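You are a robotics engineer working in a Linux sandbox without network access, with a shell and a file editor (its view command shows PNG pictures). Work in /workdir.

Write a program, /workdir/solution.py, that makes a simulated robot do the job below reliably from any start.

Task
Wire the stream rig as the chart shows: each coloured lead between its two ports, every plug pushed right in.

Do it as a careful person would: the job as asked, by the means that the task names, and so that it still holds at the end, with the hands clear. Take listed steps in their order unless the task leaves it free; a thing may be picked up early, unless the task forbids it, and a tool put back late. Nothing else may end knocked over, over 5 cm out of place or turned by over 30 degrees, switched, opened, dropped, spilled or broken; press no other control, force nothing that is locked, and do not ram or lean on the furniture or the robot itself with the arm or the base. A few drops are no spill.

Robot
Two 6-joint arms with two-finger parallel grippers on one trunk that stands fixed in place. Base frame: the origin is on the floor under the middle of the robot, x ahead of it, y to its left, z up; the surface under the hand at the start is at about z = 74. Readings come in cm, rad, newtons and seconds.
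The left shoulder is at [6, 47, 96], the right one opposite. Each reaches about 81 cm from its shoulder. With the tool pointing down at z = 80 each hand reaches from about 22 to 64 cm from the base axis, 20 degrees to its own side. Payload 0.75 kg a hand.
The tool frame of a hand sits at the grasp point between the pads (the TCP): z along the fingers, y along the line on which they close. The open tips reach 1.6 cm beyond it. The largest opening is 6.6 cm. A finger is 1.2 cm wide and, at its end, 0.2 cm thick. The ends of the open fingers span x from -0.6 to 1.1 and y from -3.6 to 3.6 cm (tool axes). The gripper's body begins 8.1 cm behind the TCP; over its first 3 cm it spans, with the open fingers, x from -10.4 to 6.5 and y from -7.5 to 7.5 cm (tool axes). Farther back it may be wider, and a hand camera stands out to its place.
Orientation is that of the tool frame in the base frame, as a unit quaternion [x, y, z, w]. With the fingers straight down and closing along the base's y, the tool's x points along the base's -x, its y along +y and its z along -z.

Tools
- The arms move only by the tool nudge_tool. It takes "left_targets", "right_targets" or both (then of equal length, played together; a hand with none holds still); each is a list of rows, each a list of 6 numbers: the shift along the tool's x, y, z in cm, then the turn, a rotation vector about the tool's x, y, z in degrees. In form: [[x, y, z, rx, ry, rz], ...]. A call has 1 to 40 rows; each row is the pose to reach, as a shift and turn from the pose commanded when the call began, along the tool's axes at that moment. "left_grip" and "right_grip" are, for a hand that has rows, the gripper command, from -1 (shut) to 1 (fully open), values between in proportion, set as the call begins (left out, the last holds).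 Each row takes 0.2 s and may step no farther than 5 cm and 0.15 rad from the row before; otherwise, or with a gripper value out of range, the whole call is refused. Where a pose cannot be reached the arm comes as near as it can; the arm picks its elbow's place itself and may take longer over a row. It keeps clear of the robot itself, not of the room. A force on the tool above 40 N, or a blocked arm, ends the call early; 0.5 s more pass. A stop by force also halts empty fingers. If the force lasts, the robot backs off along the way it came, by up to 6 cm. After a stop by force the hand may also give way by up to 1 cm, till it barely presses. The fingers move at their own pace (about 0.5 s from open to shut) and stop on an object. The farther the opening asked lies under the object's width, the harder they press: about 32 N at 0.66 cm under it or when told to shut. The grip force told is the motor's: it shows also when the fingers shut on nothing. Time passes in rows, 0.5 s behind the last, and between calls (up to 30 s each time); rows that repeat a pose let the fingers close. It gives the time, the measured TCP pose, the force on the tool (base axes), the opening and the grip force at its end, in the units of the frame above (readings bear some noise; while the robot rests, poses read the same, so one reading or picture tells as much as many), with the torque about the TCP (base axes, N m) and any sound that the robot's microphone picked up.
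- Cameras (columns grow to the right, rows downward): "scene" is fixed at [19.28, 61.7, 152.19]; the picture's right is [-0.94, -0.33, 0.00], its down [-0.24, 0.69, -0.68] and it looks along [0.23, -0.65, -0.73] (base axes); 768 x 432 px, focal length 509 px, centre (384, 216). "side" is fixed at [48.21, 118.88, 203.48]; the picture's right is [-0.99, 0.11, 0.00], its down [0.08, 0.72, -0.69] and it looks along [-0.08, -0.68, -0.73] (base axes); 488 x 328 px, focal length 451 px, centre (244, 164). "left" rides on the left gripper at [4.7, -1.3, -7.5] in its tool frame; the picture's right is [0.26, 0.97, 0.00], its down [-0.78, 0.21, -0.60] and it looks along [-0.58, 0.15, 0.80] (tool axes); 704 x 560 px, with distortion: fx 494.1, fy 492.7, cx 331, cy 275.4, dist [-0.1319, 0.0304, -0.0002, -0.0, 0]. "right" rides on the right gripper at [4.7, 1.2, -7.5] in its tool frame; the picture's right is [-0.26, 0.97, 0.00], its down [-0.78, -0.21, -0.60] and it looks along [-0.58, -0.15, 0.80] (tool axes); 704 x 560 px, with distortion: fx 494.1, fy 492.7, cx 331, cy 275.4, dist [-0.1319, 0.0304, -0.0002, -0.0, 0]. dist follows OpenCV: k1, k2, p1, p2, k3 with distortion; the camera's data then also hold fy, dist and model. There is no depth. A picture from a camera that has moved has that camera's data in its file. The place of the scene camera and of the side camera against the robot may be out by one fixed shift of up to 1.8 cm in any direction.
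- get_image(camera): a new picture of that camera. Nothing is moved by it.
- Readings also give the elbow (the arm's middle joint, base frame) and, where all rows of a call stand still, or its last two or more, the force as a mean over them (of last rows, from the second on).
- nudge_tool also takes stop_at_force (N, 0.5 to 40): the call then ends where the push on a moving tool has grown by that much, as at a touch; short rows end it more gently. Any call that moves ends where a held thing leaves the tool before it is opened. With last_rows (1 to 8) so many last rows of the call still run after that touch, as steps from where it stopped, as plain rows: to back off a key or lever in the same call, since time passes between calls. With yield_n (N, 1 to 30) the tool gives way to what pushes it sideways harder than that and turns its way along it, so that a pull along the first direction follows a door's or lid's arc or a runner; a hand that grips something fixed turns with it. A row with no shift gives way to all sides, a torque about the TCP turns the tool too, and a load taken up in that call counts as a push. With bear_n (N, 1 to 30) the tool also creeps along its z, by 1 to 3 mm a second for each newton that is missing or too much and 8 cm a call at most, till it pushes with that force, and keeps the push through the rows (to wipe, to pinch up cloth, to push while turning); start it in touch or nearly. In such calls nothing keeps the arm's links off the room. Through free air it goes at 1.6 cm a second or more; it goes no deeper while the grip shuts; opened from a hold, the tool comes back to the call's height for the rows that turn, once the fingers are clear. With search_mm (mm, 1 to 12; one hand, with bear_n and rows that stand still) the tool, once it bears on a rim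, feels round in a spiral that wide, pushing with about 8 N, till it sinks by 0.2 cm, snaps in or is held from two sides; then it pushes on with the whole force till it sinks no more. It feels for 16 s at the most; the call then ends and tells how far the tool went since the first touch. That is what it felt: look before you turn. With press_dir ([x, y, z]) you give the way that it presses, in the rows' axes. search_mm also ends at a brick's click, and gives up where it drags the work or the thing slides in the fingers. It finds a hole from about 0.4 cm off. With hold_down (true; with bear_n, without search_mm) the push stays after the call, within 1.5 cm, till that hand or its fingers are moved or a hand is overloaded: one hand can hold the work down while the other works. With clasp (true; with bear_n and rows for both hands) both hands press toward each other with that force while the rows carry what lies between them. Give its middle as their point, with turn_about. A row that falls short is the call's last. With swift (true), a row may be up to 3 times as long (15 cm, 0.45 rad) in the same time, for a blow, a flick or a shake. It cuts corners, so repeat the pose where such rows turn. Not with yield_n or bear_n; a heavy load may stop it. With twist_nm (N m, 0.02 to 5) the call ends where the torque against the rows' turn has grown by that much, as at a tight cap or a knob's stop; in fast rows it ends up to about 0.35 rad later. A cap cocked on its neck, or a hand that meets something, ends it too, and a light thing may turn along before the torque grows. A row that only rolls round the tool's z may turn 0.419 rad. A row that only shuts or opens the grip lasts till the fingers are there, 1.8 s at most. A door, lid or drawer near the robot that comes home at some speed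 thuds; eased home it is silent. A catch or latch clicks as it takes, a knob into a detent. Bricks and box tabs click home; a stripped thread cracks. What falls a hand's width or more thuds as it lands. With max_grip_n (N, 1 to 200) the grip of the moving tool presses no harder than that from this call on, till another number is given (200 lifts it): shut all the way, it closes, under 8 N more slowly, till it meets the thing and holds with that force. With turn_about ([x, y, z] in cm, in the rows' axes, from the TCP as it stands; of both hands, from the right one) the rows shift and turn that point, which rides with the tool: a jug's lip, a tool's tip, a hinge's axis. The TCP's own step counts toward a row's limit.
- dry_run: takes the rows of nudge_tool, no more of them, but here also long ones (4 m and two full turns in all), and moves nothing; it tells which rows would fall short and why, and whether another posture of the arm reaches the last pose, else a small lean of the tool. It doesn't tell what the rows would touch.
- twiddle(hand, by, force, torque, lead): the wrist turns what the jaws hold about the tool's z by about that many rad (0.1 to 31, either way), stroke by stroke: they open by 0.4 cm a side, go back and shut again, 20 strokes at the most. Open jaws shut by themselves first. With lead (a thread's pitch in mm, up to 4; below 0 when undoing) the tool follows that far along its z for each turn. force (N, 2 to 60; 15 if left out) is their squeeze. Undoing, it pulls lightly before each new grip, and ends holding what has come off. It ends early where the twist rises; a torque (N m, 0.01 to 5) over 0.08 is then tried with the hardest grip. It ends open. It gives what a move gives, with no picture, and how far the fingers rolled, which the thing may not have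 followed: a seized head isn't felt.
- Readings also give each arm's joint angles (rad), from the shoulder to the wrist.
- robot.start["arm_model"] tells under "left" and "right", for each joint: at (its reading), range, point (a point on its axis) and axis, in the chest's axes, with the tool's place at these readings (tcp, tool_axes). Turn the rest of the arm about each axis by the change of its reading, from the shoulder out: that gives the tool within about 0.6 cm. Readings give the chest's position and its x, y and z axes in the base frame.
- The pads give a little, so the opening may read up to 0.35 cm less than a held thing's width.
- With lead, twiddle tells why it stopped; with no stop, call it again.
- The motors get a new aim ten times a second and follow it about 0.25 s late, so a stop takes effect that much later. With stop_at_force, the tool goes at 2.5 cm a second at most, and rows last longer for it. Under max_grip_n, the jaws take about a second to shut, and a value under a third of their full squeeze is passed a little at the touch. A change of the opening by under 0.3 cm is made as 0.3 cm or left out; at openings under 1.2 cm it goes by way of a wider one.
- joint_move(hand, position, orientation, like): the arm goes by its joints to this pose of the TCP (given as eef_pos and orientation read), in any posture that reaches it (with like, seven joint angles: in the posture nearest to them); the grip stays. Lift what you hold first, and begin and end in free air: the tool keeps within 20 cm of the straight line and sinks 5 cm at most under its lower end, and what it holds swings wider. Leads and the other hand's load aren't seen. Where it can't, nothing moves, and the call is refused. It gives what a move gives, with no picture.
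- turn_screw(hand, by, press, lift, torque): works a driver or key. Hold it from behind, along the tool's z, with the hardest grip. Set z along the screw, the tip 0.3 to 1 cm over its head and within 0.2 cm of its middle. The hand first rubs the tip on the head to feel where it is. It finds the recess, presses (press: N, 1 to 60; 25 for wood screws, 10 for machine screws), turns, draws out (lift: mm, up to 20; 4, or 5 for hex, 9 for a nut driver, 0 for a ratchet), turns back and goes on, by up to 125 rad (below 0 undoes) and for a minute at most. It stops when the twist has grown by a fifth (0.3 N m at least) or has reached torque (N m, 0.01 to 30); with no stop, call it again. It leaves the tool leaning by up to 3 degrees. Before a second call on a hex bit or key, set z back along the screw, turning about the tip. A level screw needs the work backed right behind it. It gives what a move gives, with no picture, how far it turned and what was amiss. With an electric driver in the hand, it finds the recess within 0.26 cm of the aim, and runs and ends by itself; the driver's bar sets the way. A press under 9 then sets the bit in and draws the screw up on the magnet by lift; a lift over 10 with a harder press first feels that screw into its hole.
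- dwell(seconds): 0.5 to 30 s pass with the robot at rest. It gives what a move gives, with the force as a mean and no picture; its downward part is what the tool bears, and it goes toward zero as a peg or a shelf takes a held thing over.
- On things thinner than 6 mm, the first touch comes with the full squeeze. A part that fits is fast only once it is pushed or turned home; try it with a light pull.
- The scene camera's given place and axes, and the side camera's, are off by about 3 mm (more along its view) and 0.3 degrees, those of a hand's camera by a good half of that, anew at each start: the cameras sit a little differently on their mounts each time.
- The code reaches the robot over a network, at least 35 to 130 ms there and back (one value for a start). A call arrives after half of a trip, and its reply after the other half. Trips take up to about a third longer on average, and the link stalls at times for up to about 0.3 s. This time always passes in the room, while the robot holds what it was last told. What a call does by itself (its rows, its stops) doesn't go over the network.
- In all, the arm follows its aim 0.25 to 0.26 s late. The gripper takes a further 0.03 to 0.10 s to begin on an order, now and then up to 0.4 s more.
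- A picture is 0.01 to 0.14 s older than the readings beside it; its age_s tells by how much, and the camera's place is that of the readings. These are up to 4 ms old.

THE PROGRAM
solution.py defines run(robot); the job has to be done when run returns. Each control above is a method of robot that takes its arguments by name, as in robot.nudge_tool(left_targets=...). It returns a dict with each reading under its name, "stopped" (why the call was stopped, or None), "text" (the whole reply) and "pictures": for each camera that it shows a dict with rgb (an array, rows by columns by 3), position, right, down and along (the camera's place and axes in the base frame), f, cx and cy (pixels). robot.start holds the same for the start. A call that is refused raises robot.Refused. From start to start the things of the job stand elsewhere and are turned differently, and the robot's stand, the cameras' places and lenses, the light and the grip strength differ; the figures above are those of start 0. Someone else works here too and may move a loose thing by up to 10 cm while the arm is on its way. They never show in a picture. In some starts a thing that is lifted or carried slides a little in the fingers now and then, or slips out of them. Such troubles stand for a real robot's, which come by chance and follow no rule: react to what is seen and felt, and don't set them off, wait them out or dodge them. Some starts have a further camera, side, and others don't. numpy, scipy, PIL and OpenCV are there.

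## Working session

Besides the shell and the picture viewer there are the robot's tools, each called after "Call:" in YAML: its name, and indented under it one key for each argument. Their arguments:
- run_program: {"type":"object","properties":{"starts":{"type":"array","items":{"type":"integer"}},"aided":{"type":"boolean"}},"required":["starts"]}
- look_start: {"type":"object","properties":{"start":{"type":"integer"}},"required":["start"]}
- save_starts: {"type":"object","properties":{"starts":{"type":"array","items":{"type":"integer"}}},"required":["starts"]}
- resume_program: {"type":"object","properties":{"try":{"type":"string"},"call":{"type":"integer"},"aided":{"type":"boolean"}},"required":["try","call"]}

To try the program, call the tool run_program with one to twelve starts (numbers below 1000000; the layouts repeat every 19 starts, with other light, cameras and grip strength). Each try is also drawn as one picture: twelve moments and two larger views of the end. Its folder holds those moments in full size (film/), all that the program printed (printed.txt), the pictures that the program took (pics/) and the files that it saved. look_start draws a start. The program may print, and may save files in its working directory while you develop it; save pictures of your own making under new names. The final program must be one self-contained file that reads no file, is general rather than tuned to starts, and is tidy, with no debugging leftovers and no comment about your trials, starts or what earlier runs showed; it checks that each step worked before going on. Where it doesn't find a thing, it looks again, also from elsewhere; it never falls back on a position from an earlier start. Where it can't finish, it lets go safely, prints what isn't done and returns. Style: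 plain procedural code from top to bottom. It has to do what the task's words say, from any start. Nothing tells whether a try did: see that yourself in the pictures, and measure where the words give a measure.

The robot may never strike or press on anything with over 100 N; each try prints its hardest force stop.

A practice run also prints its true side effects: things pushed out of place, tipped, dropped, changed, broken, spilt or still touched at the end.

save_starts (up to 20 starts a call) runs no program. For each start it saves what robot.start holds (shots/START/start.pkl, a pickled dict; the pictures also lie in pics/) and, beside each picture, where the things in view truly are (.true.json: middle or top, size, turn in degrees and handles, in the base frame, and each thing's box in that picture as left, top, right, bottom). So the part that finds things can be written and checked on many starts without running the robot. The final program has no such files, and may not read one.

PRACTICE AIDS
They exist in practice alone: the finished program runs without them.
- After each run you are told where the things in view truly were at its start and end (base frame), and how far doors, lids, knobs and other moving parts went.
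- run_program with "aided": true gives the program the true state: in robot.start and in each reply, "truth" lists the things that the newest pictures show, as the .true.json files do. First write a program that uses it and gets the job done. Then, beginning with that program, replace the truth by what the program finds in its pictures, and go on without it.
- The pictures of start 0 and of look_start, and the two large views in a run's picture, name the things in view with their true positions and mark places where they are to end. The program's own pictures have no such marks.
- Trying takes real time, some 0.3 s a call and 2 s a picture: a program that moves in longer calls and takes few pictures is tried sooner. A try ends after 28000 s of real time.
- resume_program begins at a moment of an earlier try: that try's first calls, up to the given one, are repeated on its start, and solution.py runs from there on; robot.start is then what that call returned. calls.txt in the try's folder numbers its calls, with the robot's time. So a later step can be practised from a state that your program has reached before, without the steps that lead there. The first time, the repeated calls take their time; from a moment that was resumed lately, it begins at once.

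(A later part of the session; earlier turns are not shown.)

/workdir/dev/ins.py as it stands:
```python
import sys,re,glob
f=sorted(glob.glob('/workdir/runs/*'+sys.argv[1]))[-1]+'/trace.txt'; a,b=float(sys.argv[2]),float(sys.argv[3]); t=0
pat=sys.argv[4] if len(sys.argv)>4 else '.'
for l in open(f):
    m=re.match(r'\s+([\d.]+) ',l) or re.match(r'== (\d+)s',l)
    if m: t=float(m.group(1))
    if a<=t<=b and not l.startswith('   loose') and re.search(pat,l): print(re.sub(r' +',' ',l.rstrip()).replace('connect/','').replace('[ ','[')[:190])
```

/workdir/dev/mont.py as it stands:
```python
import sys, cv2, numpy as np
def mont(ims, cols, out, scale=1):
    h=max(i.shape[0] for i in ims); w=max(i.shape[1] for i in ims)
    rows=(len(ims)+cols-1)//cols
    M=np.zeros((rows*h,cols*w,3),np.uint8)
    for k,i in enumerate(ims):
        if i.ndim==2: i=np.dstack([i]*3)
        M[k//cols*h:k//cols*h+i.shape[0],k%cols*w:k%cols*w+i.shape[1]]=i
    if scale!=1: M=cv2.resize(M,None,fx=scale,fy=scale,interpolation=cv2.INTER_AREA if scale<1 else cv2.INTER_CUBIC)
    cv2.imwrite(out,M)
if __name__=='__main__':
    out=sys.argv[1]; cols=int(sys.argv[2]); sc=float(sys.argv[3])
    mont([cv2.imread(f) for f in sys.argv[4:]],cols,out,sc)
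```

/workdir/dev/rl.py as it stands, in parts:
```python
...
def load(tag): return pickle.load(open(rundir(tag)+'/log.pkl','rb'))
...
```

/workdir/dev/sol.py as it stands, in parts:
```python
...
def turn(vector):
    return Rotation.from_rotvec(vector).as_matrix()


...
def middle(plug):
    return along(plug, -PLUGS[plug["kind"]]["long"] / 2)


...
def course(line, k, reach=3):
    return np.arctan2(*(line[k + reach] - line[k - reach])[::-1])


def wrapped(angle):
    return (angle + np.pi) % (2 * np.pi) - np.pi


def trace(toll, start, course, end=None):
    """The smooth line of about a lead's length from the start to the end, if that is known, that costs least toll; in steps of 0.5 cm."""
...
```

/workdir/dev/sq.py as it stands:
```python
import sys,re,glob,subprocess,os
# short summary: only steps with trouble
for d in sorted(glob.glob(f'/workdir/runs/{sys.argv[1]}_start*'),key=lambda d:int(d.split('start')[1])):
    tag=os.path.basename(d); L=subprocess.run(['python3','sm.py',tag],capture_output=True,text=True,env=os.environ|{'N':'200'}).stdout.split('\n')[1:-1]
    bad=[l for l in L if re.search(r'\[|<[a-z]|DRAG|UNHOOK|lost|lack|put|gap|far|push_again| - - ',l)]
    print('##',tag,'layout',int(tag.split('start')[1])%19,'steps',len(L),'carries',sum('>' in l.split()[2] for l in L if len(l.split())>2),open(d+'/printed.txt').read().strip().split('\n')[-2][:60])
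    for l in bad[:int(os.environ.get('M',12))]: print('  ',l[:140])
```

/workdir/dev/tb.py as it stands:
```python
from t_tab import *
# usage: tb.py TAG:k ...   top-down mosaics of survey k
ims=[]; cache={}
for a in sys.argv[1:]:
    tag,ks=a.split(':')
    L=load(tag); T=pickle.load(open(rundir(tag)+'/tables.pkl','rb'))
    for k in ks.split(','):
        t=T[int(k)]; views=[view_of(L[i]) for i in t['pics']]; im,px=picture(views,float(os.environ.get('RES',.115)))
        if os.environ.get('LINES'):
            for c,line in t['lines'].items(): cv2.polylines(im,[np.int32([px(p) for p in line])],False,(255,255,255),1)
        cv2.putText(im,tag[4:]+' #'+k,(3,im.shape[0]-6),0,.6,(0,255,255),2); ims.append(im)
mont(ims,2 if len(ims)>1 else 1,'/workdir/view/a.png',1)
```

Call:
run_program:
  starts: [45,48,55,62,37,47,53,35]

```text
start 45: the program ran to its end; ended at 1091 s after 774 calls; force stops 0; side effects: none; picture: runs/032_start45/film.png
truly, at the start (base frame, cm): blue lead middle [29.9, 28.8, 74.3]; blue plug middle [40.5, 30.0, 74.7], turned -98.0 degrees; blue plug middle [39.8, 24.8, 74.7], turned -98.0 degrees; red lead middle [36.7, 16.8, 74.3]; red plug middle [46.9, 18.9, 74.5], turned -93.0 degrees; red plug middle [46.6, 13.7, 74.5], turned -93.0 degrees; black lead middle [33.7, 8.2, 74.3]; black plug middle [43.9, 9.5, 74.6], turned -98.0 degrees; black plug middle [43.2, 4.3, 74.6], turned -98.0 degrees; purple lead middle [34.0, 0.0, 74.4]; purple plug middle [44.2, -2.5, 74.5], turned -118.0 degrees; purple plug middle [41.3, -7.7, 74.6], turned -122.0 degrees; yellow lead middle [40.0, -8.3, 74.3]; yellow plug middle [50.4, -9.3, 74.7], turned -111.0 degrees; yellow plug middle [48.6, -14.2, 74.7], turned -110.0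 degrees; orange lead middle [32.4, -23.7, 74.3]
truly, at the end (base frame, cm): blue lead middle [43.7, 21.8, 76.3]; blue plug middle [52.6, 32.1, 78.0], turned -89.0 degrees; blue plug middle [52.6, 11.4, 78.0], turned -90.0 degrees; red lead middle [43.7, 7.0, 76.6]; red plug middle [52.2, 17.4, 78.0], turned -90.0 degrees; red plug middle [52.2, -3.4, 78.0], turned -91.0 degrees; black lead middle [42.6, 24.7, 76.2]; black plug middle [52.2, 27.8, 78.0], turned -90.0 degrees; black plug middle [52.2, 21.8, 78.0], turned -90.0 degrees; purple lead middle [42.4, -10.7, 76.2]; purple plug middle [52.2, -7.8, 78.0], turned -90.0 degrees; purple plug middle [52.2, -13.8, 78.0], turned -90.0 degrees; yellow lead middle [42.7, 4.1, 76.1]; yellow plug middle [52.6, 7.0, 78.0], turned -90.0 degrees; yellow plug middle [52.6, 1.0, 78.0], turned -90.0 degrees; orange lead middle [43.6, -28.2, 78.0]
Every plug was seen to be home in its port.
real 1188s cpu 98s pics 133 rss 361

start 48: the program ran to its end; ended at 1609 s after 1108 calls; force stops 6, the hardest at 40 N; side effects: none; picture: runs/032_start48/film.png
truly, at the start (base frame, cm): blue lead middle [32.1, 33.0, 74.3]; blue plug middle [42.6, 30.6, 74.7], turned -117.0 degrees; blue plug middle [40.2, 26.0, 74.7], turned -117.0 degrees; red lead middle [31.1, 19.9, 74.3]; red plug middle [41.4, 18.3, 74.5], turned -113.0 degrees; red plug middle [39.3, 13.6, 74.5], turned -113.0 degrees; black lead middle [31.2, 4.7, 74.4]; black plug middle [40.9, 8.0, 74.7], turned -86.0 degrees; black plug middle [41.2, 2.8, 74.6], turned -86.0 degrees; purple lead middle [41.2, 7.8, 74.3]; purple plug middle [51.5, 7.3, 74.5], turned -107.0 degrees; purple plug middle [50.0, 2.3, 74.5], turned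 -107.0 degrees; yellow lead middle [40.3, -11.4, 74.3]; yellow plug middle [48.2, -4.7, 74.7], turned -64.0 degrees; yellow plug middle [50.5, -9.3, 74.7], turned -64.0 degrees; orange lead middle [36.5, -26.5, 74.3]
truly, at the end (base frame, cm): blue lead middle [43.7, 21.8, 76.5]; blue plug middle [52.6, 32.2, 78.0], turned -90.0 degrees; blue plug middle [52.6, 11.4, 78.0], turned -90.0 degrees; red lead middle [43.8, 6.4, 77.2]; red plug middle [52.2, 17.3, 78.0], turned -88.0 degrees; red plug middle [52.2, -3.4, 78.1], turned -90.0 degrees; black lead middle [42.5, 24.8, 76.3]; black plug middle [52.2, 27.8, 78.0], turned -90.0 degrees; black plug middle [52.2, 21.8, 77.9], turned -90.0 degrees; purple lead middle [42.3, -10.8, 76.3]; purple plug middle [52.2, -7.8, 78.0], turned -90.0 degrees; purple plug middle [52.2, -13.8, 78.1], turned -90.0 degrees; yellow lead middle [43.3, 5.6, 77.1]; yellow plug middle [52.6, 7.0, 78.0], turned -90.0 degrees; yellow plug middle [52.5, 1.1, 78.1], turned -92.0 degrees; orange lead middle [43.3, -30.0, 76.3]
Every plug was seen to be home in its port.
real 1651s cpu 149s pics 199 rss 342

start 55: the program ran to its end; ended at 956 s after 692 calls; force stops 0; side effects: none; picture: runs/032_start55/film.png
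truly, at the start (base frame, cm): blue lead middle [41.1, 33.5, 74.3]; blue plug middle [48.9, 40.8, 74.7], turned -61.0 degrees; blue plug middle [51.4, 36.2, 74.7], turned -61.0 degrees; red lead middle [31.7, 26.9, 74.3]; red plug middle [42.1, 27.0, 74.5], turned -102.0 degrees; red plug middle [40.9, 22.0, 74.5], turned -104.0 degrees; black lead middle [33.8, 12.7, 74.3]; black plug middle [43.3, 16.6, 74.6], turned -83.0 degrees; black plug middle [43.9, 11.4, 74.6], turned -83.0 degrees; purple lead middle [39.0, 4.3, 74.3]; purple plug middle [48.9, 7.3, 74.5], turned -87.0 degrees; purple plug middle [49.2, 2.1, 74.5], turned -87.0 degrees; yellow lead middle [38.2, -13.8, 74.3]; yellow plug middle [45.5, -6.4, 74.7], turned -59.0 degrees; yellow plug middle [48.2, -10.8, 74.7], turned -59.0 degrees; orange lead middle [39.1, -24.6, 74.3]
truly, at the end (base frame, cm): blue lead middle [43.7, 26.8, 76.5]; blue plug middle [52.6, 37.2, 78.0], turned -89.0 degrees; blue plug middle [52.6, 16.4, 78.0], turned -91.0 degrees; red lead middle [43.7, 12.1, 76.7]; red plug middle [52.2, 22.4, 77.9], turned -89.0 degrees; red plug middle [52.2, 1.6, 78.0], turned -90.0 degrees; black lead middle [42.5, 29.7, 76.4]; black plug middle [52.2, 32.8, 78.0], turned -90.0 degrees; black plug middle [52.1, 26.8, 78.0], turned -90.0 degrees; purple lead middle [42.3, -5.8, 76.4]; purple plug middle [52.2, -2.8, 78.0], turned -90.0 degrees; purple plug middle [52.2, -8.8, 78.0], turned -90.0 degrees; yellow lead middle [42.7, 8.7, 76.1]; yellow plug middle [52.5, 11.9, 78.1], turned -88.0 degrees; yellow plug middle [52.6, 6.0, 78.0], turned -90.0 degrees; orange lead middle [43.4, -24.7, 76.1]
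Every plug was seen to be home in its port.
real 1084s cpu 94s pics 119 rss 309

start 62: the program ran to its end; ended at 961 s after 700 calls; force stops 1, the hardest at 40 N; side effects: none; picture: runs/032_start62/film.png
truly, at the start (base frame, cm): blue lead middle [41.1, 30.8, 74.3]; blue plug middle [49.5, 37.4, 74.7], turned -66.0 degrees; blue plug middle [51.6, 32.6, 74.7], turned -66.0 degrees; red lead middle [37.6, 22.8, 74.3]; red plug middle [47.2, 26.8, 74.5], turned -82.0 degrees; red plug middle [47.8, 21.6, 74.5], turned -83.0 degrees; black lead middle [41.2, 10.0, 74.4]; black plug middle [50.6, 15.6, 74.6], turned -70.0 degrees; black plug middle [50.7, 10.3, 74.6], turned -68.0 degrees; purple lead middle [38.9, 3.4, 74.5]; purple plug middle [49.2, 4.2, 74.5], turned -101.0 degrees; purple plug middle [48.5, -1.0, 74.5], turned -99.0 degrees; yellow lead middle [38.0, -7.1, 74.3]; yellow plug middle [48.2, -4.6, 74.7], turned -91.0 degrees; yellow plug middle [48.1, -9.8, 74.7], turned -91.0 degrees; orange lead middle [29.2, -21.2, 74.3]
truly, at the end (base frame, cm): blue lead middle [43.8, 26.9, 76.1]; blue plug middle [52.6, 37.2, 78.0], turned -90.0 degrees; blue plug middle [52.6, 16.4, 78.0], turned -90.0 degrees; red lead middle [43.8, 12.1, 76.4]; red plug middle [52.2, 22.4, 78.0], turned -90.0 degrees; red plug middle [52.2, 1.7, 78.0], turned -91.0 degrees; black lead middle [42.5, 29.8, 76.4]; black plug middle [52.2, 32.8, 78.0], turned -90.0 degrees; black plug middle [52.2, 26.8, 78.1], turned -90.0 degrees; purple lead middle [42.3, -5.7, 76.1]; purple plug middle [52.2, -2.8, 78.0], turned -90.0 degrees; purple plug middle [52.2, -8.8, 77.9], turned -90.0 degrees; yellow lead middle [42.6, 9.0, 76.4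]; yellow plug middle [52.6, 12.0, 78.0], turned -90.0 degrees; yellow plug middle [52.6, 6.0, 78.0], turned -90.0 degrees; orange lead middle [43.2, -24.8, 76.6]
Every plug was seen to be home in its port.
real 1042s cpu 88s pics 119 rss 310

start 37: the program ran to its end; ended at 1001 s after 735 calls; force stops 0; side effects: none; picture: runs/032_start37/film.png
truly, at the start (base frame, cm): blue lead middle [35.9, 40.1, 74.3]; blue plug middle [46.6, 38.9, 74.7], turned -110.0 degrees; blue plug middle [44.8, 34.1, 74.7], turned -110.0 degrees; red lead middle [38.3, 21.3, 74.3]; red plug middle [47.1, 25.9, 74.5], turned -80.0 degrees; red plug middle [49.0, 21.1, 74.5], turned -78.0 degrees; black lead middle [36.7, 17.1, 74.5]; black plug middle [46.6, 14.5, 74.6], turned -119.0 degrees; black plug middle [44.0, 10.0, 74.6], turned -119.0 degrees; purple lead middle [37.5, 7.0, 74.3]; purple plug middle [47.5, 4.3, 74.5], turned -119.0 degrees; purple plug middle [45.0, -0.2, 74.5], turned -119.0 degrees; yellow lead middle [36.9, -3.2, 74.3]; yellow plug middle [47.1, -5.5, 74.7], turned -117.0 degrees; yellow plug middle [44.8, -10.1, 74.7], turned -117.0 degrees; orange lead middle [38.8, -19.7, 74.3]
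truly, at the end (base frame, cm): blue lead middle [43.9, 26.5, 76.2]; blue plug middle [52.6, 37.3, 77.9], turned -92.0 degrees; blue plug middle [52.6, 16.4, 78.0], turned -91.0 degrees; red lead middle [43.8, 12.0, 76.7]; red plug middle [52.2, 22.4, 78.0], turned -89.0 degrees; red plug middle [52.2, 1.6, 78.0], turned -90.0 degrees; black lead middle [42.5, 29.7, 76.3]; black plug middle [52.2, 32.8, 78.0], turned -90.0 degrees; black plug middle [52.2, 26.8, 78.0], turned -89.0 degrees; purple lead middle [42.3, -5.8, 76.1]; purple plug middle [52.2, -2.8, 78.0], turned -90.0 degrees; purple plug middle [52.2, -8.8, 77.9], turned -90.0 degrees; yellow lead middle [42.7, 9.1, 76.1]; yellow plug middle [52.6, 12.0, 78.0], turned -90.0 degrees; yellow plug middle [52.6, 6.0, 78.0], turned -90.0 degrees; orange lead middle [43.3, -24.8, 76.4]
Every plug was seen to be home in its port.
real 1123s cpu 102s pics 122 rss 326

start 47: the program ran to its end; ended at 880 s after 633 calls; force stops 0; side effects: none; picture: runs/032_start47/film.png
truly, at the start (base frame, cm): blue lead middle [33.6, 20.3, 74.3]; blue plug middle [41.9, 27.0, 74.7], turned -65.0 degrees; blue plug middle [44.1, 22.3, 74.7], turned -65.0 degrees; red lead middle [32.9, 10.0, 74.3]; red plug middle [41.2, 16.2, 74.5], turned -68.0 degrees; red plug middle [43.1, 11.3, 74.5], turned -68.0 degrees; black lead middle [35.6, -2.1, 74.3]; black plug middle [43.8, 4.0, 74.6], turned -67.0 degrees; black plug middle [45.7, -0.8, 74.6], turned -71.0 degrees; purple lead middle [31.5, -7.6, 74.4]; purple plug middle [41.4, -7.5, 74.6], turned -103.0 degrees; purple plug middle [41.6, -10.3, 74.5], turned -95.0 degrees; yellow lead middle [35.1, -15.0, 74.3]; yellow plug middle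 [45.5, -16.8, 74.7], turned -113.0 degrees; yellow plug middle [43.1, -21.4, 74.7], turned -114.0 degrees; orange lead middle [27.6, -34.9, 74.3]
truly, at the end (base frame, cm): blue lead middle [38.8, 16.8, 76.0]; blue plug middle [47.6, 27.1, 78.0], turned -88.0 degrees; blue plug middle [47.6, 6.4, 78.0], turned -90.0 degrees; red lead middle [38.9, 2.0, 76.3]; red plug middle [47.2, 12.4, 78.0], turned -90.0 degrees; red plug middle [47.2, -8.4, 78.0], turned -91.0 degrees; black lead middle [37.6, 19.8, 76.2]; black plug middle [47.2, 22.8, 78.0], turned -90.0 degrees; black plug middle [47.2, 16.8, 78.0], turned -90.0 degrees; purple lead middle [37.2, -15.4, 76.8]; purple plug middle [47.2, -12.8, 78.0], turned -90.0 degrees; purple plug middle [47.2, -18.8, 78.0], turned -91.0 degrees; yellow lead middle [37.7, -0.8, 76.2]; yellow plug middle [47.6, 2.0, 78.0], turned -90.0 degrees; yellow plug middle [47.6, -4.0, 78.0], turned -90.0 degrees; orange lead middle [38.3, -34.8, 76.4]
Every plug was seen to be home in its port.
real 998s cpu 81s pics 108 rss 291

start 53: the program ran to its end; ended at 4003 s after 2633 calls; force stops 0; side effects: none; picture: runs/032_start53/film.png
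truly, at the start (base frame, cm): blue lead middle [36.3, 17.8, 74.3]; blue plug middle [46.6, 16.0, 74.7], turned -109.0 degrees; blue plug middle [44.9, 11.1, 74.7], turned -109.0 degrees; red lead middle [25.1, 7.6, 74.3]; red plug middle [33.1, 14.3, 74.5], turned -65.0 degrees; red plug middle [35.3, 9.6, 74.5], turned -65.0 degrees; black lead middle [35.3, 5.3, 74.3]; black plug middle [45.9, 5.0, 74.6], turned -126.0 degrees; black plug middle [42.8, 0.8, 74.6], turned -126.0 degrees; purple lead middle [28.4, -9.6, 74.3]; purple plug middle [38.6, -7.4, 74.5], turned -92.0 degrees; purple plug middle [38.4, -12.6, 74.5], turned -92.0 degrees; yellow lead middle [26.8, -17.8, 74.3]; yellow plug middle [37.2, -17.0, 74.7], turned -100.0 degrees; yellow plug middle [36.3, -22.1, 74.7], turned -100.0 degrees; orange lead middle [25.3, -36.1, 74.3]
truly, at the end (base frame, cm): blue lead middle [38.7, 17.7, 76.2]; blue plug middle [47.6, 27.2, 78.0], turned -90.0 degrees; blue plug middle [47.3, 6.6, 78.0], turned -95.0 degrees; red lead middle [38.8, 2.0, 76.5]; red plug middle [47.2, 12.4, 77.9], turned -89.0 degrees; red plug middle [47.2, -8.4, 78.0], turned -91.0 degrees; black lead middle [19.8, 12.2, 66.4]; black plug middle [20.4, 11.7, 50.3], turned -4.0 degrees; black plug middle [29.5, 15.4, 75.4], turned -157.0 degrees; purple lead middle [37.3, -15.8, 76.1]; purple plug middle [47.2, -12.8, 78.0], turned -90.0 degrees; purple plug middle [47.1, -18.8, 77.9], turned -90.0 degrees; yellow lead middle [38.4, -0.3, 76.1]; yellow plug middle [47.6, -4.0, 78.0], turned -90.0 degrees; yellow plug middle [47.6, 2.0, 78.0], turned -90.0 degrees; orange lead middle [38.3, -34.8, 76.4]
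Not done: CONSOLE VIDEO, CAPTURE VIDEO (last trouble: the black plug was not gripped properly).
real 4365s cpu 608s pics 831 rss 528

start 35: the program ran to its end; ended at 949 s after 697 calls; force stops 1, the hardest at 40 N; side effects: none; picture: runs/032_start35/film.png
truly, at the start (base frame, cm): blue lead middle [39.7, 34.0, 74.3]; blue plug middle [50.4, 33.6, 74.7], turned -106.0 degrees; blue plug middle [48.9, 28.6, 74.7], turned -106.0 degrees; red lead middle [32.8, 17.7, 74.3]; red plug middle [41.6, 23.0, 74.5], turned -72.0 degrees; red plug middle [43.2, 18.2, 74.5], turned -77.0 degrees; black lead middle [41.4, 12.9, 74.3]; black plug middle [51.4, 14.6, 74.6], turned -95.0 degrees; black plug middle [51.0, 9.5, 74.6], turned -95.0 degrees; purple lead middle [35.0, 0.3, 74.3]; purple plug middle [45.1, 3.0, 74.5], turned -89.0 degrees; purple plug middle [45.2, -2.2, 74.5], turned -89.0 degrees; yellow lead middle [38.7, -9.2, 74.3]; yellow plug middle [49.0, -7.5, 74.7], turned -95.0 degrees; yellow plug middle [48.6, -12.7, 74.7], turned -95.0 degrees; orange lead middle [38.7, -16.1, 74.3]
truly, at the end (base frame, cm): blue lead middle [43.7, 26.8, 76.6]; blue plug middle [52.6, 37.1, 78.0], turned -89.0 degrees; blue plug middle [52.6, 16.4, 78.0], turned -90.0 degrees; red lead middle [43.9, 12.1, 76.2]; red plug middle [52.2, 22.4, 78.0], turned -89.0 degrees; red plug middle [52.2, 1.6, 78.0], turned -90.0 degrees; black lead middle [42.5, 29.7, 76.4]; black plug middle [52.1, 32.8, 78.0], turned -91.0 degrees; black plug middle [52.2, 26.8, 78.0], turned -90.0 degrees; purple lead middle [42.3, -5.8, 76.2]; purple plug middle [52.2, -2.8, 78.0], turned -90.0 degrees; purple plug middle [52.2, -8.8, 78.0], turned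 -90.0 degrees; yellow lead middle [42.7, 9.0, 76.2]; yellow plug middle [52.6, 12.0, 78.0], turned -90.0 degrees; yellow plug middle [52.6, 6.0, 78.0], turned -90.0 degrees; orange lead middle [43.2, -25.0, 76.7]
Every plug was seen to be home in its port.
real 1071s cpu 85s pics 119 rss 285
```

```bash
cd /workdir/dev; M=30 python3 sq.py 032 | cut -c1-220; tail -qn1 ../runs/032_start*/trace.txt | cut -c1-300
```

```text
## 032_start35 layout 16 steps 22 carries 6 Every plug was seen to be home in its port.
   119s Pl(-7.7,0.3,39;0.99) #2 G<Y r25 - - +
   189s black -19,11>-10 #3 G<Y l
   321s Bl(-3.5,31.7,-15;0.99) #6 G<Y,P<K l10 - + gap0=0.16
   363s push_again 0 0.15954177201724837 #6 G<Y,P<K l15 -
   462s black -26,-10>32 #9 P<K,R<Y l
   626s Gl(-17.0,-27.1,6;0.98) #13 K<B,P<O r0 - gap10=0.2
   672s push_again 10 0.19767603389172178 #13 K<B,P<O gap10=0.2 r15 +
## 032_start37 layout 18 steps 28 carries 9 Every plug was seen to be home in its port.
   35s black -22,18>34 #0 R<K l
   295s purple -22,8>-2 #7 B<K,O<G l [34:pinch]
   689s black -26,34>-4 #17 B<K l
   795s black -26,-5>32 #20 P<K l
   857s Kl(-8.6,35.0,41;0.80) #22 B<K ov 99 0.0,0.0 0.0 l15 [99:a finger landed on something besid]
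   874s Kl(-6.6,33.3,31;0.72) #23 K<B,B<K ov 102 -0.1,0.7 3.1 l10 put-8.5,28.8,15
   899s Kl(-7.3,30.7,35;0.90) #24 B<K ov 105 0.0,0.0 0.0 l15 [105:a finger landed on something besid]
   916s Kl(-6.2,32.3,36;0.90) #25 B<K ov 108 0.0,0.0 0.0 l10 [108:grip]
   934s Kl(-5.8,32.6,36;0.90) #26 B<K DRAG l [110:pinch]
## 032_start45 layout 7 steps 27 carries 8 Every plug was seen to be home in its port.
   348s black -26,13>-8 #8 G<P,P<O r
   559s Rr(-9.4,7.0,-4;0.99) #13 G<P,P<O,Y<R r45 - - - +
   770s black -26,-8>32 #17 G<P,P<O l
   931s Pr(-10.3,-21.6,-46;0.85) #21 G<P,P<O ov 105 -0.6,0.6 3.1 r15 [105:a finger landed on something besid]
   949s Pr(-10.1,-21.8,-45;0.62) #22 G<P,P<O [108:gone] lack[purple] g0
   964s Pr(-11.8,-24.6,-66;0.79) #23 G<P,P<G,P<O ov 114 0.1,0.7 3.1 r15 put-10.0,-10.8,-33
   992s Pr(-7.1,-14.6,-34;0.82) #24 P<G r15 [117:a finger landed on something besid]
   1009s Pr(-6.6,-14.3,-32;0.81) #25 P<G r15 put-10.0,-10.8,-15
## 032_start47 layout 9 steps 20 carries 6 Every plug was seen to be home in its port.
   153s purple -24,1>-8 #3 K<P,G<O,O<Y r [23:pinch]
   273s black -19,3>-4 #6 G<O,O<Y r
   429s black -26,-5>32 #10 G<O,O<Y,P<K l
## 032_start48 layout 10 steps 42 carries 7 Every plug was seen to be home in its port.
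   219s black -29,8>-33 #5 O<G,P<K r
   472s Rr(-6.1,9.2,-34;0.84) #11 G<P,R<Y ov 57 0.1,-1.0 3.1 l20 [57:a finger landed on something besid]
   495s Rr(-5.6,10.0,-35E;0.63) #12 G<P,R<Y ov 60 0.0,0.0 0.0 l15 [60:a finger landed on something besid]
   518s Rr(-5.0,10.8,-31;0.90) #13 G<P,R<Y DRAG l
   540s Rr(-14.0,14.9,-65;0.99) #14 G<P,R<Y ov 65 2.4 l40 [66:sits badly in the fingers] putNone
   575s Rr(-8.7,0.4,-48;0.99) #15 G<P,R<Y l20 put-10.0,-0.4,-23
   600s Rr(-10.0,-0.1,-53;0.98) #16 G<P l20 put-10.0,-0.4,-26
   625s Rr(-10.3,-0.0,-55;0.98) #17 G<P l20 put-10.0,-0.4,-27
   649s Rr(-10.2,0.1,-54;0.99) #18 G<P l20 put-10.0,-0.4,-26
   673s Rr(-10.3,-0.1,-55;0.99) #19 G<P,R<Y l20 put-10.0,-0.4,-27
   699s Rr(-10.1,0.4,-53;0.98) #20 G<P,R<Y l20 put-10.0,-0.4,-26
   724s Rr(-10.0,-0.2,-53;0.99) #21 G<P l20 put-10.0,-0.4,-26
   749s Rr(-10.1,0.2,-53;0.98) #22 G<P,R<Y l20 [90:stop 6 (left ] putNone
   770s Rr(-7.2,3.4,-31;0.99) #23 G<P,R<Y ov 93 0.0,0.0 0.0 l45 - - - [100:sits badly in the fingers] putNone
   850s Rr(-8.8,1.7,-43;0.98) #24 G<P DRAG l
   875s Rr(-12.6,6.2,-30;0.98) #25 G<P ov 105 0.0,0.0 0.0 l45 [105:a finger landed on something besid]
   899s Rr(-12.8,4.8,-37;0.99) #26 G<P l15 put-10.0,1.8,-18
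   924s Rr(-8.7,5.1,-22;0.98) #27 G<P,R<Y ov 111 0.0,0.0 0.0 l45 [111:a finger landed on something besid]
   947s Rr(-7.9,5.4,-19;0.98) #28 G<P,R<Y ov 114 0.0,-0.2 0.0 l15 put-10.0,2.4,-9
   975s Rr(-9.0,5.0,-23;0.98) #29 G<P l45 - [120:sits badly in the fingers] putNone [120:stopped row 2 (left hand): ] 3 <pop> far5 far6 g0
   1044s Yr(-8.8,7.0,-53;0.98) #30 G<P,R<Y l25 + far5
   1082s Rr(-6.7,10.0,4;0.99) #31 G<P,R<Y l45 - - + far5 gap5=0.5
   1163s black -28,-31>-4 #32 G<P r
   1196s push_again 5 0.5006598523352905 #32 G<P gap5=0.5 l20 - lack[black] g0 g0
   1332s black -25,1>32 #35 K<R,K<Y,G<P l lack[black] g0 g0
   1396s black -26,32>32 #36 K<B,G<P,lostKr l
## 032_start53 layout 15 steps 84 carries 32 Not done: CONSOLE VIDEO, CAPTURE VIDEO (last trouble: the bl
   48s black -19,14>36 #0 l [:pinch]
   65s black -20,15>36 #1 l [18:pinch]
   100s black -20,14>36 #2
   100s Kr(-6.4,8.8,-36;0.95) #2 l15 put-6.0,8.8,-17
   127s black -20,10>36 #3 l [23:pinch]
   146s black -20,10>36 #4 l lack[black] g0 g0
   213s black -25,45>30 #5 lostKl l [35:pinch] lack[black] g0 g0
   262s black -25,45>30 #6 lostKl l [45:pinch] lack[black] g0 g0
   306s black -25,46>30 #7 lostKl
   306s Kr(-11.4,37.6,-37E;0.62) #7 lostKl DRAG l lack[black] g0 g0
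   417s black -14,50>30 #9 lostKl l [75:pinch] lack[black] g0 g0
   467s black -16,49>30 #10 lostKl l [85:pinch] lack[black] g0 g0
   516s black -14,50>30 #11 lostKl
   516s Kr(-8.5,34.8,-56;0.62) #11 lostKl l0 [96:grip] lack[black] g0 g0 DRAG l
   624s black -11,45>30 #13 lostKl l [116:pinch] lack[black] g0 g0
   674s yellow -28,-9>8 #14 lostKl r lack[black] g0 g0
   733s green -22,-35>-14 #15 lostKl r lack[black] g0 g0
   792s Ol(-17.4,-20.3,38;0.62) #16 lostKl r0 + lack[black] g0 g0
   858s Or(-4.9,-26.9,-20;0.98) #17 lostKl r10 + lack[black] g0 g0
   918s Gr(-9.1,-12.4,13;0.62) #18 lostKl r10 + lack[black] g0 g0
   983s Gl(-11.2,-12.8,60;0.97) #19 O<G,lostKl r0 + lack[black] g0 g0
   1049s blue -19,28>28 #20 lostKl l lack[black] g0 g0
   1116s Pr(-10.3,-4.5,-0;0.62) #21 lostKl r15 + lack[black] g0 g0
   1175s Pl(-10.7,0.2,50;0.62) #22 lostKl r15 + lack[black] g0 g0
   1235s Yr(-10.9,3.5,-21;0.62) #23 lostKl r15 + lack[black] g0 g0
   1301s Yl(-9.3,11.7,87;0.62) #24 lostKl r35 - + <pop> g0 lack[black] g0 g0
   1393s Yl(-6.7,13.6,57;0.62) #25 lostKl r30 [264:a finger landed on something besid] lack[black] g0 g0
   1438s Yl(-6.6,13.7,57;0.62) #26 lostKl r25 put-10.0,10.0,28 lack[black] g0 g0
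   1487s Yl(-9.6,10.8,74;0.62) #27 lostKl r30 - + lack[black] g0 g0
   1577s Rr(-14.4,18.9,38;0.62) #28 lostKl r30 - - + lack[black] g0 g0
## 032_start55 layout 17 steps 25 carries 10 Every plug was seen to be home in its port.
   33s black -26,10>34 #0 l [:pinch]
   51s black -26,10>34 #1 l
   130s green -28,-40>-14 #3 B<K r [17:pinch]
   148s green -29,-41>-14 #4 B<K r [19:stop 5 (right]
   257s Gr(-9.4,-12.0,-101;0.98) #7 B<K,P<G r0 put-6.0,-12.0,-50
   363s Pr(-4.6,0.1,2;0.99) #10 B<K r45 - - +
   433s Pl(-5.3,3.1,37;0.98) #11 B<K r35 - - +
   647s Rr(-6.7,11.2,-35;0.99) #16 B<K l25 - - +
   713s black -26,35>-4 #17 B<K l
   750s blue -19,28>26 #18 P<K l [90:pinch]
   837s black -26,-5>32 #21 P<K l
## 032_start62 layout 5 steps 23 carries 6 Every plug was seen to be home in its port.
   35s UNHOOK Kr(-3.0,8.3,22;0.95) #0 K<P,P<K l25 put-3.7,-1.0,-21
   181s black -19,7>-2 #4 G<O,P<O l
   288s Br(-2.5,30.9,10;0.99) #7 G<O,P<O l45 [37:sits badly in the fingers] putNone
   392s black -26,-2>26 #10 G<O,P<O l
   498s Rr(-9.3,7.3,1;0.99) #13 G<O,P<O l35 - - +
   769s Pr(-9.1,-19.9,-49;0.77) #19 G<O,P<O r15 - - +
   835s Gl(-15.6,-28.8,-3;0.82) #20 G<O ov 101 -0.6,-0.5 5.3 r0 - gap10=0.21
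   881s push_again 10 0.20681469422142992 #20 G<O gap10=0.22 r15 +
rig [53.3   1.27 74.21] -0.015436821865083165 gaps {0: np.float64(0.01), 1: np.float64(0.05), 2: np.float64(-0.01), 3: np.float64(0.03), 4: np.float64(0.01), 5: np.float64(0.0), 6: np.float64(-0.04), 7: np.float64(0.02), 8: np.float64(0.06), 9: np.float64(0.02), 10: np.float64(0.06), 11: np.float64(
rig [54.17  1.74 73.9 ] -0.002567671627503465 gaps {0: np.float64(0.09), 1: np.float64(0.02), 2: np.float64(-0.0), 3: np.float64(0.05), 4: np.float64(0.02), 5: np.float64(-0.0), 6: np.float64(0.01), 7: np.float64(0.01), 8: np.float64(0.05), 9: np.float64(0.06), 10: np.float64(-0.04), 11: np.float64(
rig [53.54 -3.29 73.68] -0.0021052262550531465 gaps {0: np.float64(0.04), 1: np.float64(0.02), 2: np.float64(-0.02), 3: np.float64(0.05), 4: np.float64(0.01), 5: np.float64(0.02), 6: np.float64(0.01), 7: np.float64(0.07), 8: np.float64(-0.0), 9: np.float64(0.04), 10: np.float64(0.02), 11: np.float64
rig [49.14 -7.99 73.98] 0.0016812062212436495 gaps {0: np.float64(0.03), 1: np.float64(-0.02), 2: np.float64(-0.01), 3: np.float64(0.03), 4: np.float64(0.02), 5: np.float64(-0.0), 6: np.float64(-0.02), 7: np.float64(0.06), 8: np.float64(0.02), 9: np.float64(0.03), 10: np.float64(-0.02), 11: np.float
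rig [52.97 -3.15 73.8 ] -0.0071211173903915825 gaps {0: np.float64(-0.0), 1: np.float64(-0.01), 2: np.float64(0.04), 3: np.float64(0.05), 4: np.float64(0.02), 5: np.float64(0.03), 6: np.float64(0.02), 7: np.float64(-0.04), 8: np.float64(0.04), 9: np.float64(-0.0), 10: np.float64(-0.01), 11: np.float
rig [48.88 -8.13 74.11] -0.0019702508045524184 gaps {0: np.float64(0.0), 3: np.float64(0.05), 4: np.float64(-0.01), 5: np.float64(-0.01), 6: np.float64(0.01), 7: np.float64(0.05), 8: np.float64(0.02), 9: np.float64(0.13), 10: np.float64(0.01), 11: np.float64(-0.02), 12: np.float64(-0.04), 13: np.flo
rig [54.04  2.01 74.01] -0.0007541373354458941 gaps {0: np.float64(0.01), 1: np.float64(-0.01), 2: np.float64(0.08), 3: np.float64(0.06), 4: np.float64(0.04), 5: np.float64(0.02), 6: np.float64(-0.01), 7: np.float64(0.03), 8: np.float64(0.05), 9: np.float64(0.05), 10: np.float64(-0.03), 11: np.float
rig [53.24  1.44 74.05] -0.016161637129775794 gaps {0: np.float64(0.0), 1: np.float64(-0.0), 2: np.float64(-0.03), 3: np.float64(0.03), 4: np.float64(0.02), 5: np.float64(-0.0), 6: np.float64(-0.02), 7: np.float64(0.05), 8: np.float64(0.07), 9: np.float64(0.06), 10: np.float64(-0.01), 11: np.float64
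```

```bash
cd /workdir/dev; python3 ins.py 032_start53 40 215 'pinch|take_cable|AMISS|==|plan|moves' | cut -c1-200
```

```text
 plan #0 | un
 moves 13.9 Kl>36 Yl>7 Gl>-13 Or Ol Gr Gl Pr Pl Rl>-4 Bl>18 Kr Kl Bl Br Yl Yr Rl>10 Rr Rl
== 48s carry black -19,14>36
 pinch left [-19.37 13.81 1.74] [-26.05 35.83 2.74]
 55.0 l take_cable/settle/go [-19.34 13.79 2.31] [39. 0. 15.] F [0. 0. 3.] w 2.4
 57.2 l carry/take_cable [-19.34 13.76 2.1 ] [39. 0. 15.] F [-1. 2. 6.] w 2.4
 58.3 l carry/take_cable/grip [-19.34 13.71 2.12] [39. -0. 15.] F [-0. 0. 5.] w 0.0
!! AMISS the black cable was not pinched properly
 60.1 l take_cable/let_go/grip [-19.32 13.72 2.14] [39. 0. 15.] F [-0. 2. 2.] w 1.8
 61.4 l take_cable/let_go/go [-19.82 13.8 4.81] [39. 0. 15.] F [3. -6. -4.] w 1.8
 plan #1 | un
 moves 14.4 Kl>36 Yl>7 Gl>-13 Or Ol Gr Gl Pr Pl Rl>-4 Bl>18 Kr Kl Bl Br Yl Yr Rl>10 Rr Rl
== 65s carry black -20,15>36
 pinch left [-19.65 14.57 1.6 ] [-26.01 35.95 2.6 ]
 79.8 l take_cable/settle/go [-19.57 14.54 2.23] [-144. 0. 0.] F [1. -1. 3.] w 2.4
 82.0 l carry/take_cable [-19.57 14.58 1.58] [-144. 0. 0.] F [-1. 1. 11.] w 2.44
 87.6 l carry/take_cable/grip [-19.72 14.76 1.57] [-144. -0. 0.] F [-3. 6. 14.] w 0.56
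!! AMISS the black cable was not pinched properly
 89.5 l take_cable/let_go/grip [-19.75 14.75 1.58] [-144. -0. 0.] F [-1. 2. 0.] w 1.76
 90.8 l take_cable/let_go/go [-20.2 14.59 4.22] [-144. 0. 0.] F [4. -6. -4.] w 1.76
 plan #2 | un
 moves 15.7 Kl>36 Yl>6 Gl>-13 Or Ol Gr Gl Rl>-16 Bl>18 Kr Kl Yr Yl Bl Br Rl>10 Pr Pl Rr Rl
== 100s carry black -20,14>36
== 100s Kr(-6.4,8.8,-36;0.95)
 plan #3 | un
 moves 16.4 Kl>36 Rl>7 Bl>18 Kr Kl Bl Br Gl>18 Or Ol Yl>-33 Pr Pl Gl>-21 Rr Rl Gr Gl Yl>3 Yl Yr
== 127s carry black -20,10>36
 pinch left [-20.1 9.92 1.74] [-26.04 35.82 2.74]
 136.1 l take_cable/settle/go [-20.38 10.1 2.01] [55. 1. 16.] F [-4. 6. 2.] w 2.4
 137.2 l take_cable/settle/go [-19.95 9.89 2.19] [55. -0. 15.] F [3. -9. -4.] w 2.4
 139.4 l carry/take_cable [-19.82 9.59 2.2 ] [55. -1. 14.] F [0. -2. 0.] w 2.4
 140.4 l carry/take_cable/grip [-19.83 9.56 2.2 ] [55. -1. 14.] F [0. -2. 1.] w 0.0
!! AMISS the black cable was not pinched properly
 141.4 l take_cable/let_go/grip [-19.82 9.54 2.19] [55. -1. 14.] F [1. -2. 0.] w 1.8
 142.7 l take_cable/let_go/go [-20.55 9.93 4. ] [55. 0. 15.] F [1. -2. -4.] w 1.8
 plan #4 | un
 moves 16.9 Kl>36 Rl>7 Bl>18 Kr Kl Bl Br Gl>18 Or Ol Gl>-21 Yl>-33 Pr Pl Rr Rl Yl>3 Gr Gl Yl Yr
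== 146s carry black -20,10>36
 pinch left [-20.18 9.9 1.61] [-26.05 35.74 2.61]
 159.9 l take_cable/settle/go [-20.21 9.87 2.2 ] [-124. -0. -15.] F [1. -2. 2.] w 2.44
 162.2 l carry/take_cable [-20.23 9.88 1.54] [-124. 0. -15.] F [-2. 0. 8.] w 2.4
 163.2 l carry/take_cable/grip [-20.27 9.86 1.54] [-124. 0. -15.] F [-2. 4. 7.] w 0.32
 164.8 l take_cable/swing/go [-18.12 10.29 8.15] [-124. -0. -15.] F [1. -2. -4.] w 0.32
 166.5 l take_cable/swing/go [-13.91 11. 16.49] [-125. 9. -22.] F [2. -6. -3.] w 0.32
 168.1 l take_cable/swing/go [-13.9 11.86 25.14] [-127. 19. -28.] F [4. -10. -0.] w 0.32
 171.2 l take_cable/swing/go [-13.62 35.92 25.48] [-101. 23. -19.] F [4. -4. 0.] w 0.32
 172.7 l take_cable/swing/go [-8.96 35.72 21. ] [-102. 22. -20.] F [-4. 3. 0.] w 0.32
 174.1 l take_cable/swing/go [-14.5 35.69 16.87] [-101. 12. -17.] F [-0. -1. 2.] w 0.32
 175.8 l take_cable/swing/go [-21.05 35.76 10.65] [-100. 0. -15.] F [0. -1. 3.] w 0.32
 177.4 l take_cable/swing/go [-25.77 35.72 3.1 ] [-100. -0. -15.] F [1. -0. 3.] w 0.32
 178.4 l take_cable/let_go/grip [-25.82 35.78 2.98] [-101. -0. -15.] F [0. -0. 1.] w 1.84
 179.7 l take_cable/let_go/go [-26.26 35.63 6.25] [-101. 0. -14.] F [3. -3. -4.] w 1.84
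 plan #5 | un lostKl
== 213s carry black -25,45>30
 pinch left [-21.86 45.08 1.56] [-25.79 30.35 2.56]
```

```bash
cd /workdir/dev; RES=.14 LINES=1 python3 tb.py 032_start53:0,1,2,3,4,5
```

```text
(no output)
```

View /workdir/view/a.png

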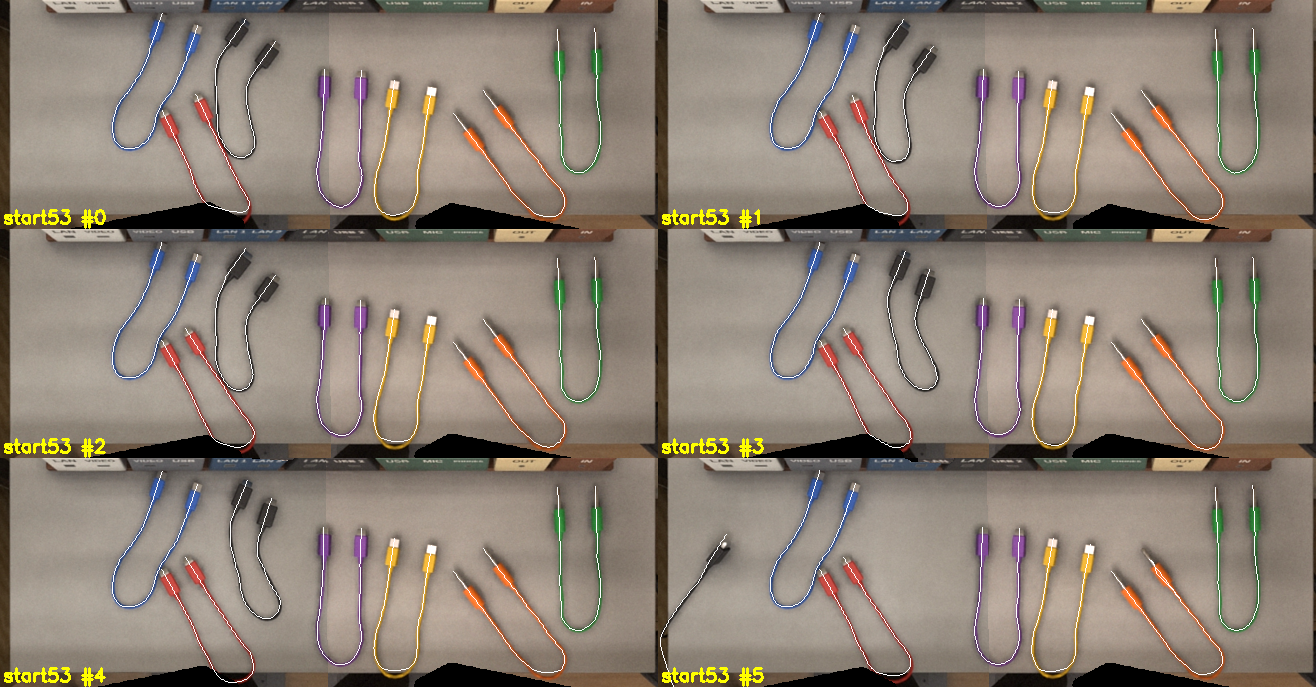

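```bash
cd /workdir/dev; cat t_land.py; python3 t_land.py '(2[89]|32)' | tail -20; head -c 600 ../runs/032_start53/calls.txt
```

```text
import re,glob,sys,pickle,numpy as np
sys.path.insert(0,'.')
from sol import *
rows=[]
for d in sorted(glob.glob('/workdir/runs/0'+sys.argv[1]+'_*')):
    try: T=pickle.load(open(d+'/tables.pkl','rb'))
    except Exception as e: continue
    cur=None;k=-1
    for l in open(d+'/trace.txt'):
        m=re.match(r'== (\d+)s carry (\w+) (\S+),(\S+)>',l)
        if m: cur=dict(t=int(m[1]),c=m[2],k=k,ok=False,src=(m[3],m[4])); continue
        if l.startswith('== '): cur=None
        if cur and l.startswith('   pinch'):
            n=[float(x) for x in re.findall(r'-?\d+\.?\d*',l)]; cur['goal']=n[4]; cur['ok']=True; cur['hand']=l.split()[1][0]
        if cur and 'AMISS' in l: cur['ok']=False
        m=re.match(r'\s+plan #(\d+)',l)
        if m:
            k=int(m[1])
            if cur and cur['ok'] and k<len(T):
                ps=[p for p in T[k]['plugs'] if p['colour']==cur['c']]
                if len(ps)==2:
                    a,b=[middle(p) for p in ps]
                    rows.append((d[-11:],cur['t'],cur['c'],cur['hand'],cur['src'],cur['goal'],a[0],b[0],a[1]-cur['goal'],b[1]-cur['goal'],np.degrees(heading(ps[0]['pose'])),np.degrees(heading(ps[1]['pose'])),any('lost' in p for p in ps),k))
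                else: print('missing',d[-11:],cur)
            cur=None
for r in rows:
    if r[12] or max(abs(r[8]),abs(r[9]))>6 or r[8]-r[9]<3.2 or min(r[6],r[7])<-13 or len(sys.argv)>2: print(*r[:5],'goal %.0f x %.1f %.1f dy %.1f %.1f yaw %.0f %.0f'%r[5:12],*r[12:])
for c in sorted(set(r[2] for r in rows)):
    A=np.array([r[6:12] for r in rows if r[2]==c and not r[12]]); print(c,len(A),np.median(A,0).round(1),A.std(0).round(1))
1 0.1 s get_image
2 1.5 s get_image
3 6.3 s nudge_tool
4 7.3 s nudge_tool
5 7.5 s get_image
6 9.6 s nudge_tool
7 9.7 s get_image
8 12.5 s nudge_tool
9 12.6 s get_image
10 15.2 s nudge_tool
11 15.3 s get_image
12 19.4 s nudge_tool
13 22.9 s nudge_tool
14 23.0 s get_image
15 25.5 s nudge_tool
16 25.6 s get_image
17 28.4 s nudge_tool
18 28.6 s get_image
19 31.1 s nudge_tool
20 31.2 s get_image
21 35.5 s nudge_tool
22 35.6 s get_image
23 36.2 s get_image
24 40.7 s nudge_tool
25 40.8 s get_image
26 42.2 s nudge_tool
27 42.3 s get_image
28 44.0 s nudge_tool
29 44.1 s get_image
30 45.5 s nudge_tool
3
```

```bash
cd /workdir/dev; cat > t_land2.py <<'E'
import re,glob,sys,pickle,numpy as np
sys.path.insert(0,'.')
from sol import *
np.set_printoptions(precision=2,suppress=True,linewidth=200)
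rows=[]
for d in sorted(x for p in sys.argv[1].split(',') for x in glob.glob('/workdir/runs/0'+p+'_*')):
    try: T=pickle.load(open(d+'/tables.pkl','rb'))
    except Exception as e: continue
    cur=None;k=-1
    for l in open(d+'/trace.txt'):
        m=re.match(r'== (\d+)s carry (\w+) (\S+),(\S+)>',l)
        if m: cur=dict(t=int(m[1]),c=m[2],k=k,ok=False); continue
        if l.startswith('== '): cur=None
        if cur and l.startswith('   pinch'):
            n=[float(x) for x in re.findall(r'-?\d+\.?\d*',l)]; cur['goal']=n[4]; cur['ok']=True; cur['at']=n[:2]; cur['hand']=l.split()[1][0]
        if cur and 'AMISS' in l: cur['ok']=False
        m=re.match(r'\s+plan #(\d+)',l)
        if m:
            k=int(m[1])
            if cur and cur['ok'] and k<len(T) and cur['c'] in T[k]['lines'] and not any('lost' in p for p in T[cur['k']]['plugs'] if p['colour']==cur['c']):
                ps=[p for p in T[k]['plugs'] if p['colour']==cur['c']]
                line=T[cur['k']]['lines'][cur['c']]; half=len(line)//2
                kk=half-15+3*np.argmin([np.linalg.norm(line[j]-cur['at']) for j in range(half-15,half+16,3)])
                ahead=line[[half-60,half+60]].mean(0)-line[half]; across=course(line,half,20)
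                axis=wrapped(across+np.copysign(np.pi/2,ahead@[-np.sin(across),np.cos(across)]))
                R=turn([0,0,-axis])[:2,:2]; loc=(line-line[kk])@R.T
                rows.append(dict(tag=d[-11:],t=cur['t'],c=cur['c'],goal=cur['goal'],loc=loc,k=kk,half=half,lost=any('lost' in p for p in ps),new=T[k]['lines'][cur['c']]-[-26,cur['goal']],
                     mid=np.array([middle(p)[:2] for p in ps])-[0,cur['goal']],tab=(cur['k'],k)))
            cur=None
pickle.dump(rows,open('land.pkl','wb'))
print(len(rows))
import cv2
rows.sort(key=lambda r:-abs(r['mid'][:,1]).max())
ims=[]
for r in rows[:40]:
    im=np.full((210,190,3),255,np.uint8)
    for L,c in ((r['loc'],(200,100,0)),(r['new'],(0,0,255))):
        cv2.polylines(im,[np.int32(np.c_[95-6*L[:,1],180-6*L[:,0]])],False,c,1,cv2.LINE_AA)
    cv2.line(im,(95,20),(95,200),(200,200,200))
    cv2.putText(im,f"{r['tag'][1:3]}/{r['tag'][-2:]} {r['c'][:3]} {r['goal']:.0f} k{r['k']-r['half']}{'L'*r['lost']}",(2,12),0,.45,(0,0,0)); ims.append(im)
from mont import mont
mont(ims,8,'/workdir/view/a.png',1)
E
python3 t_land2.py 28,29,32
```

```text
148
```

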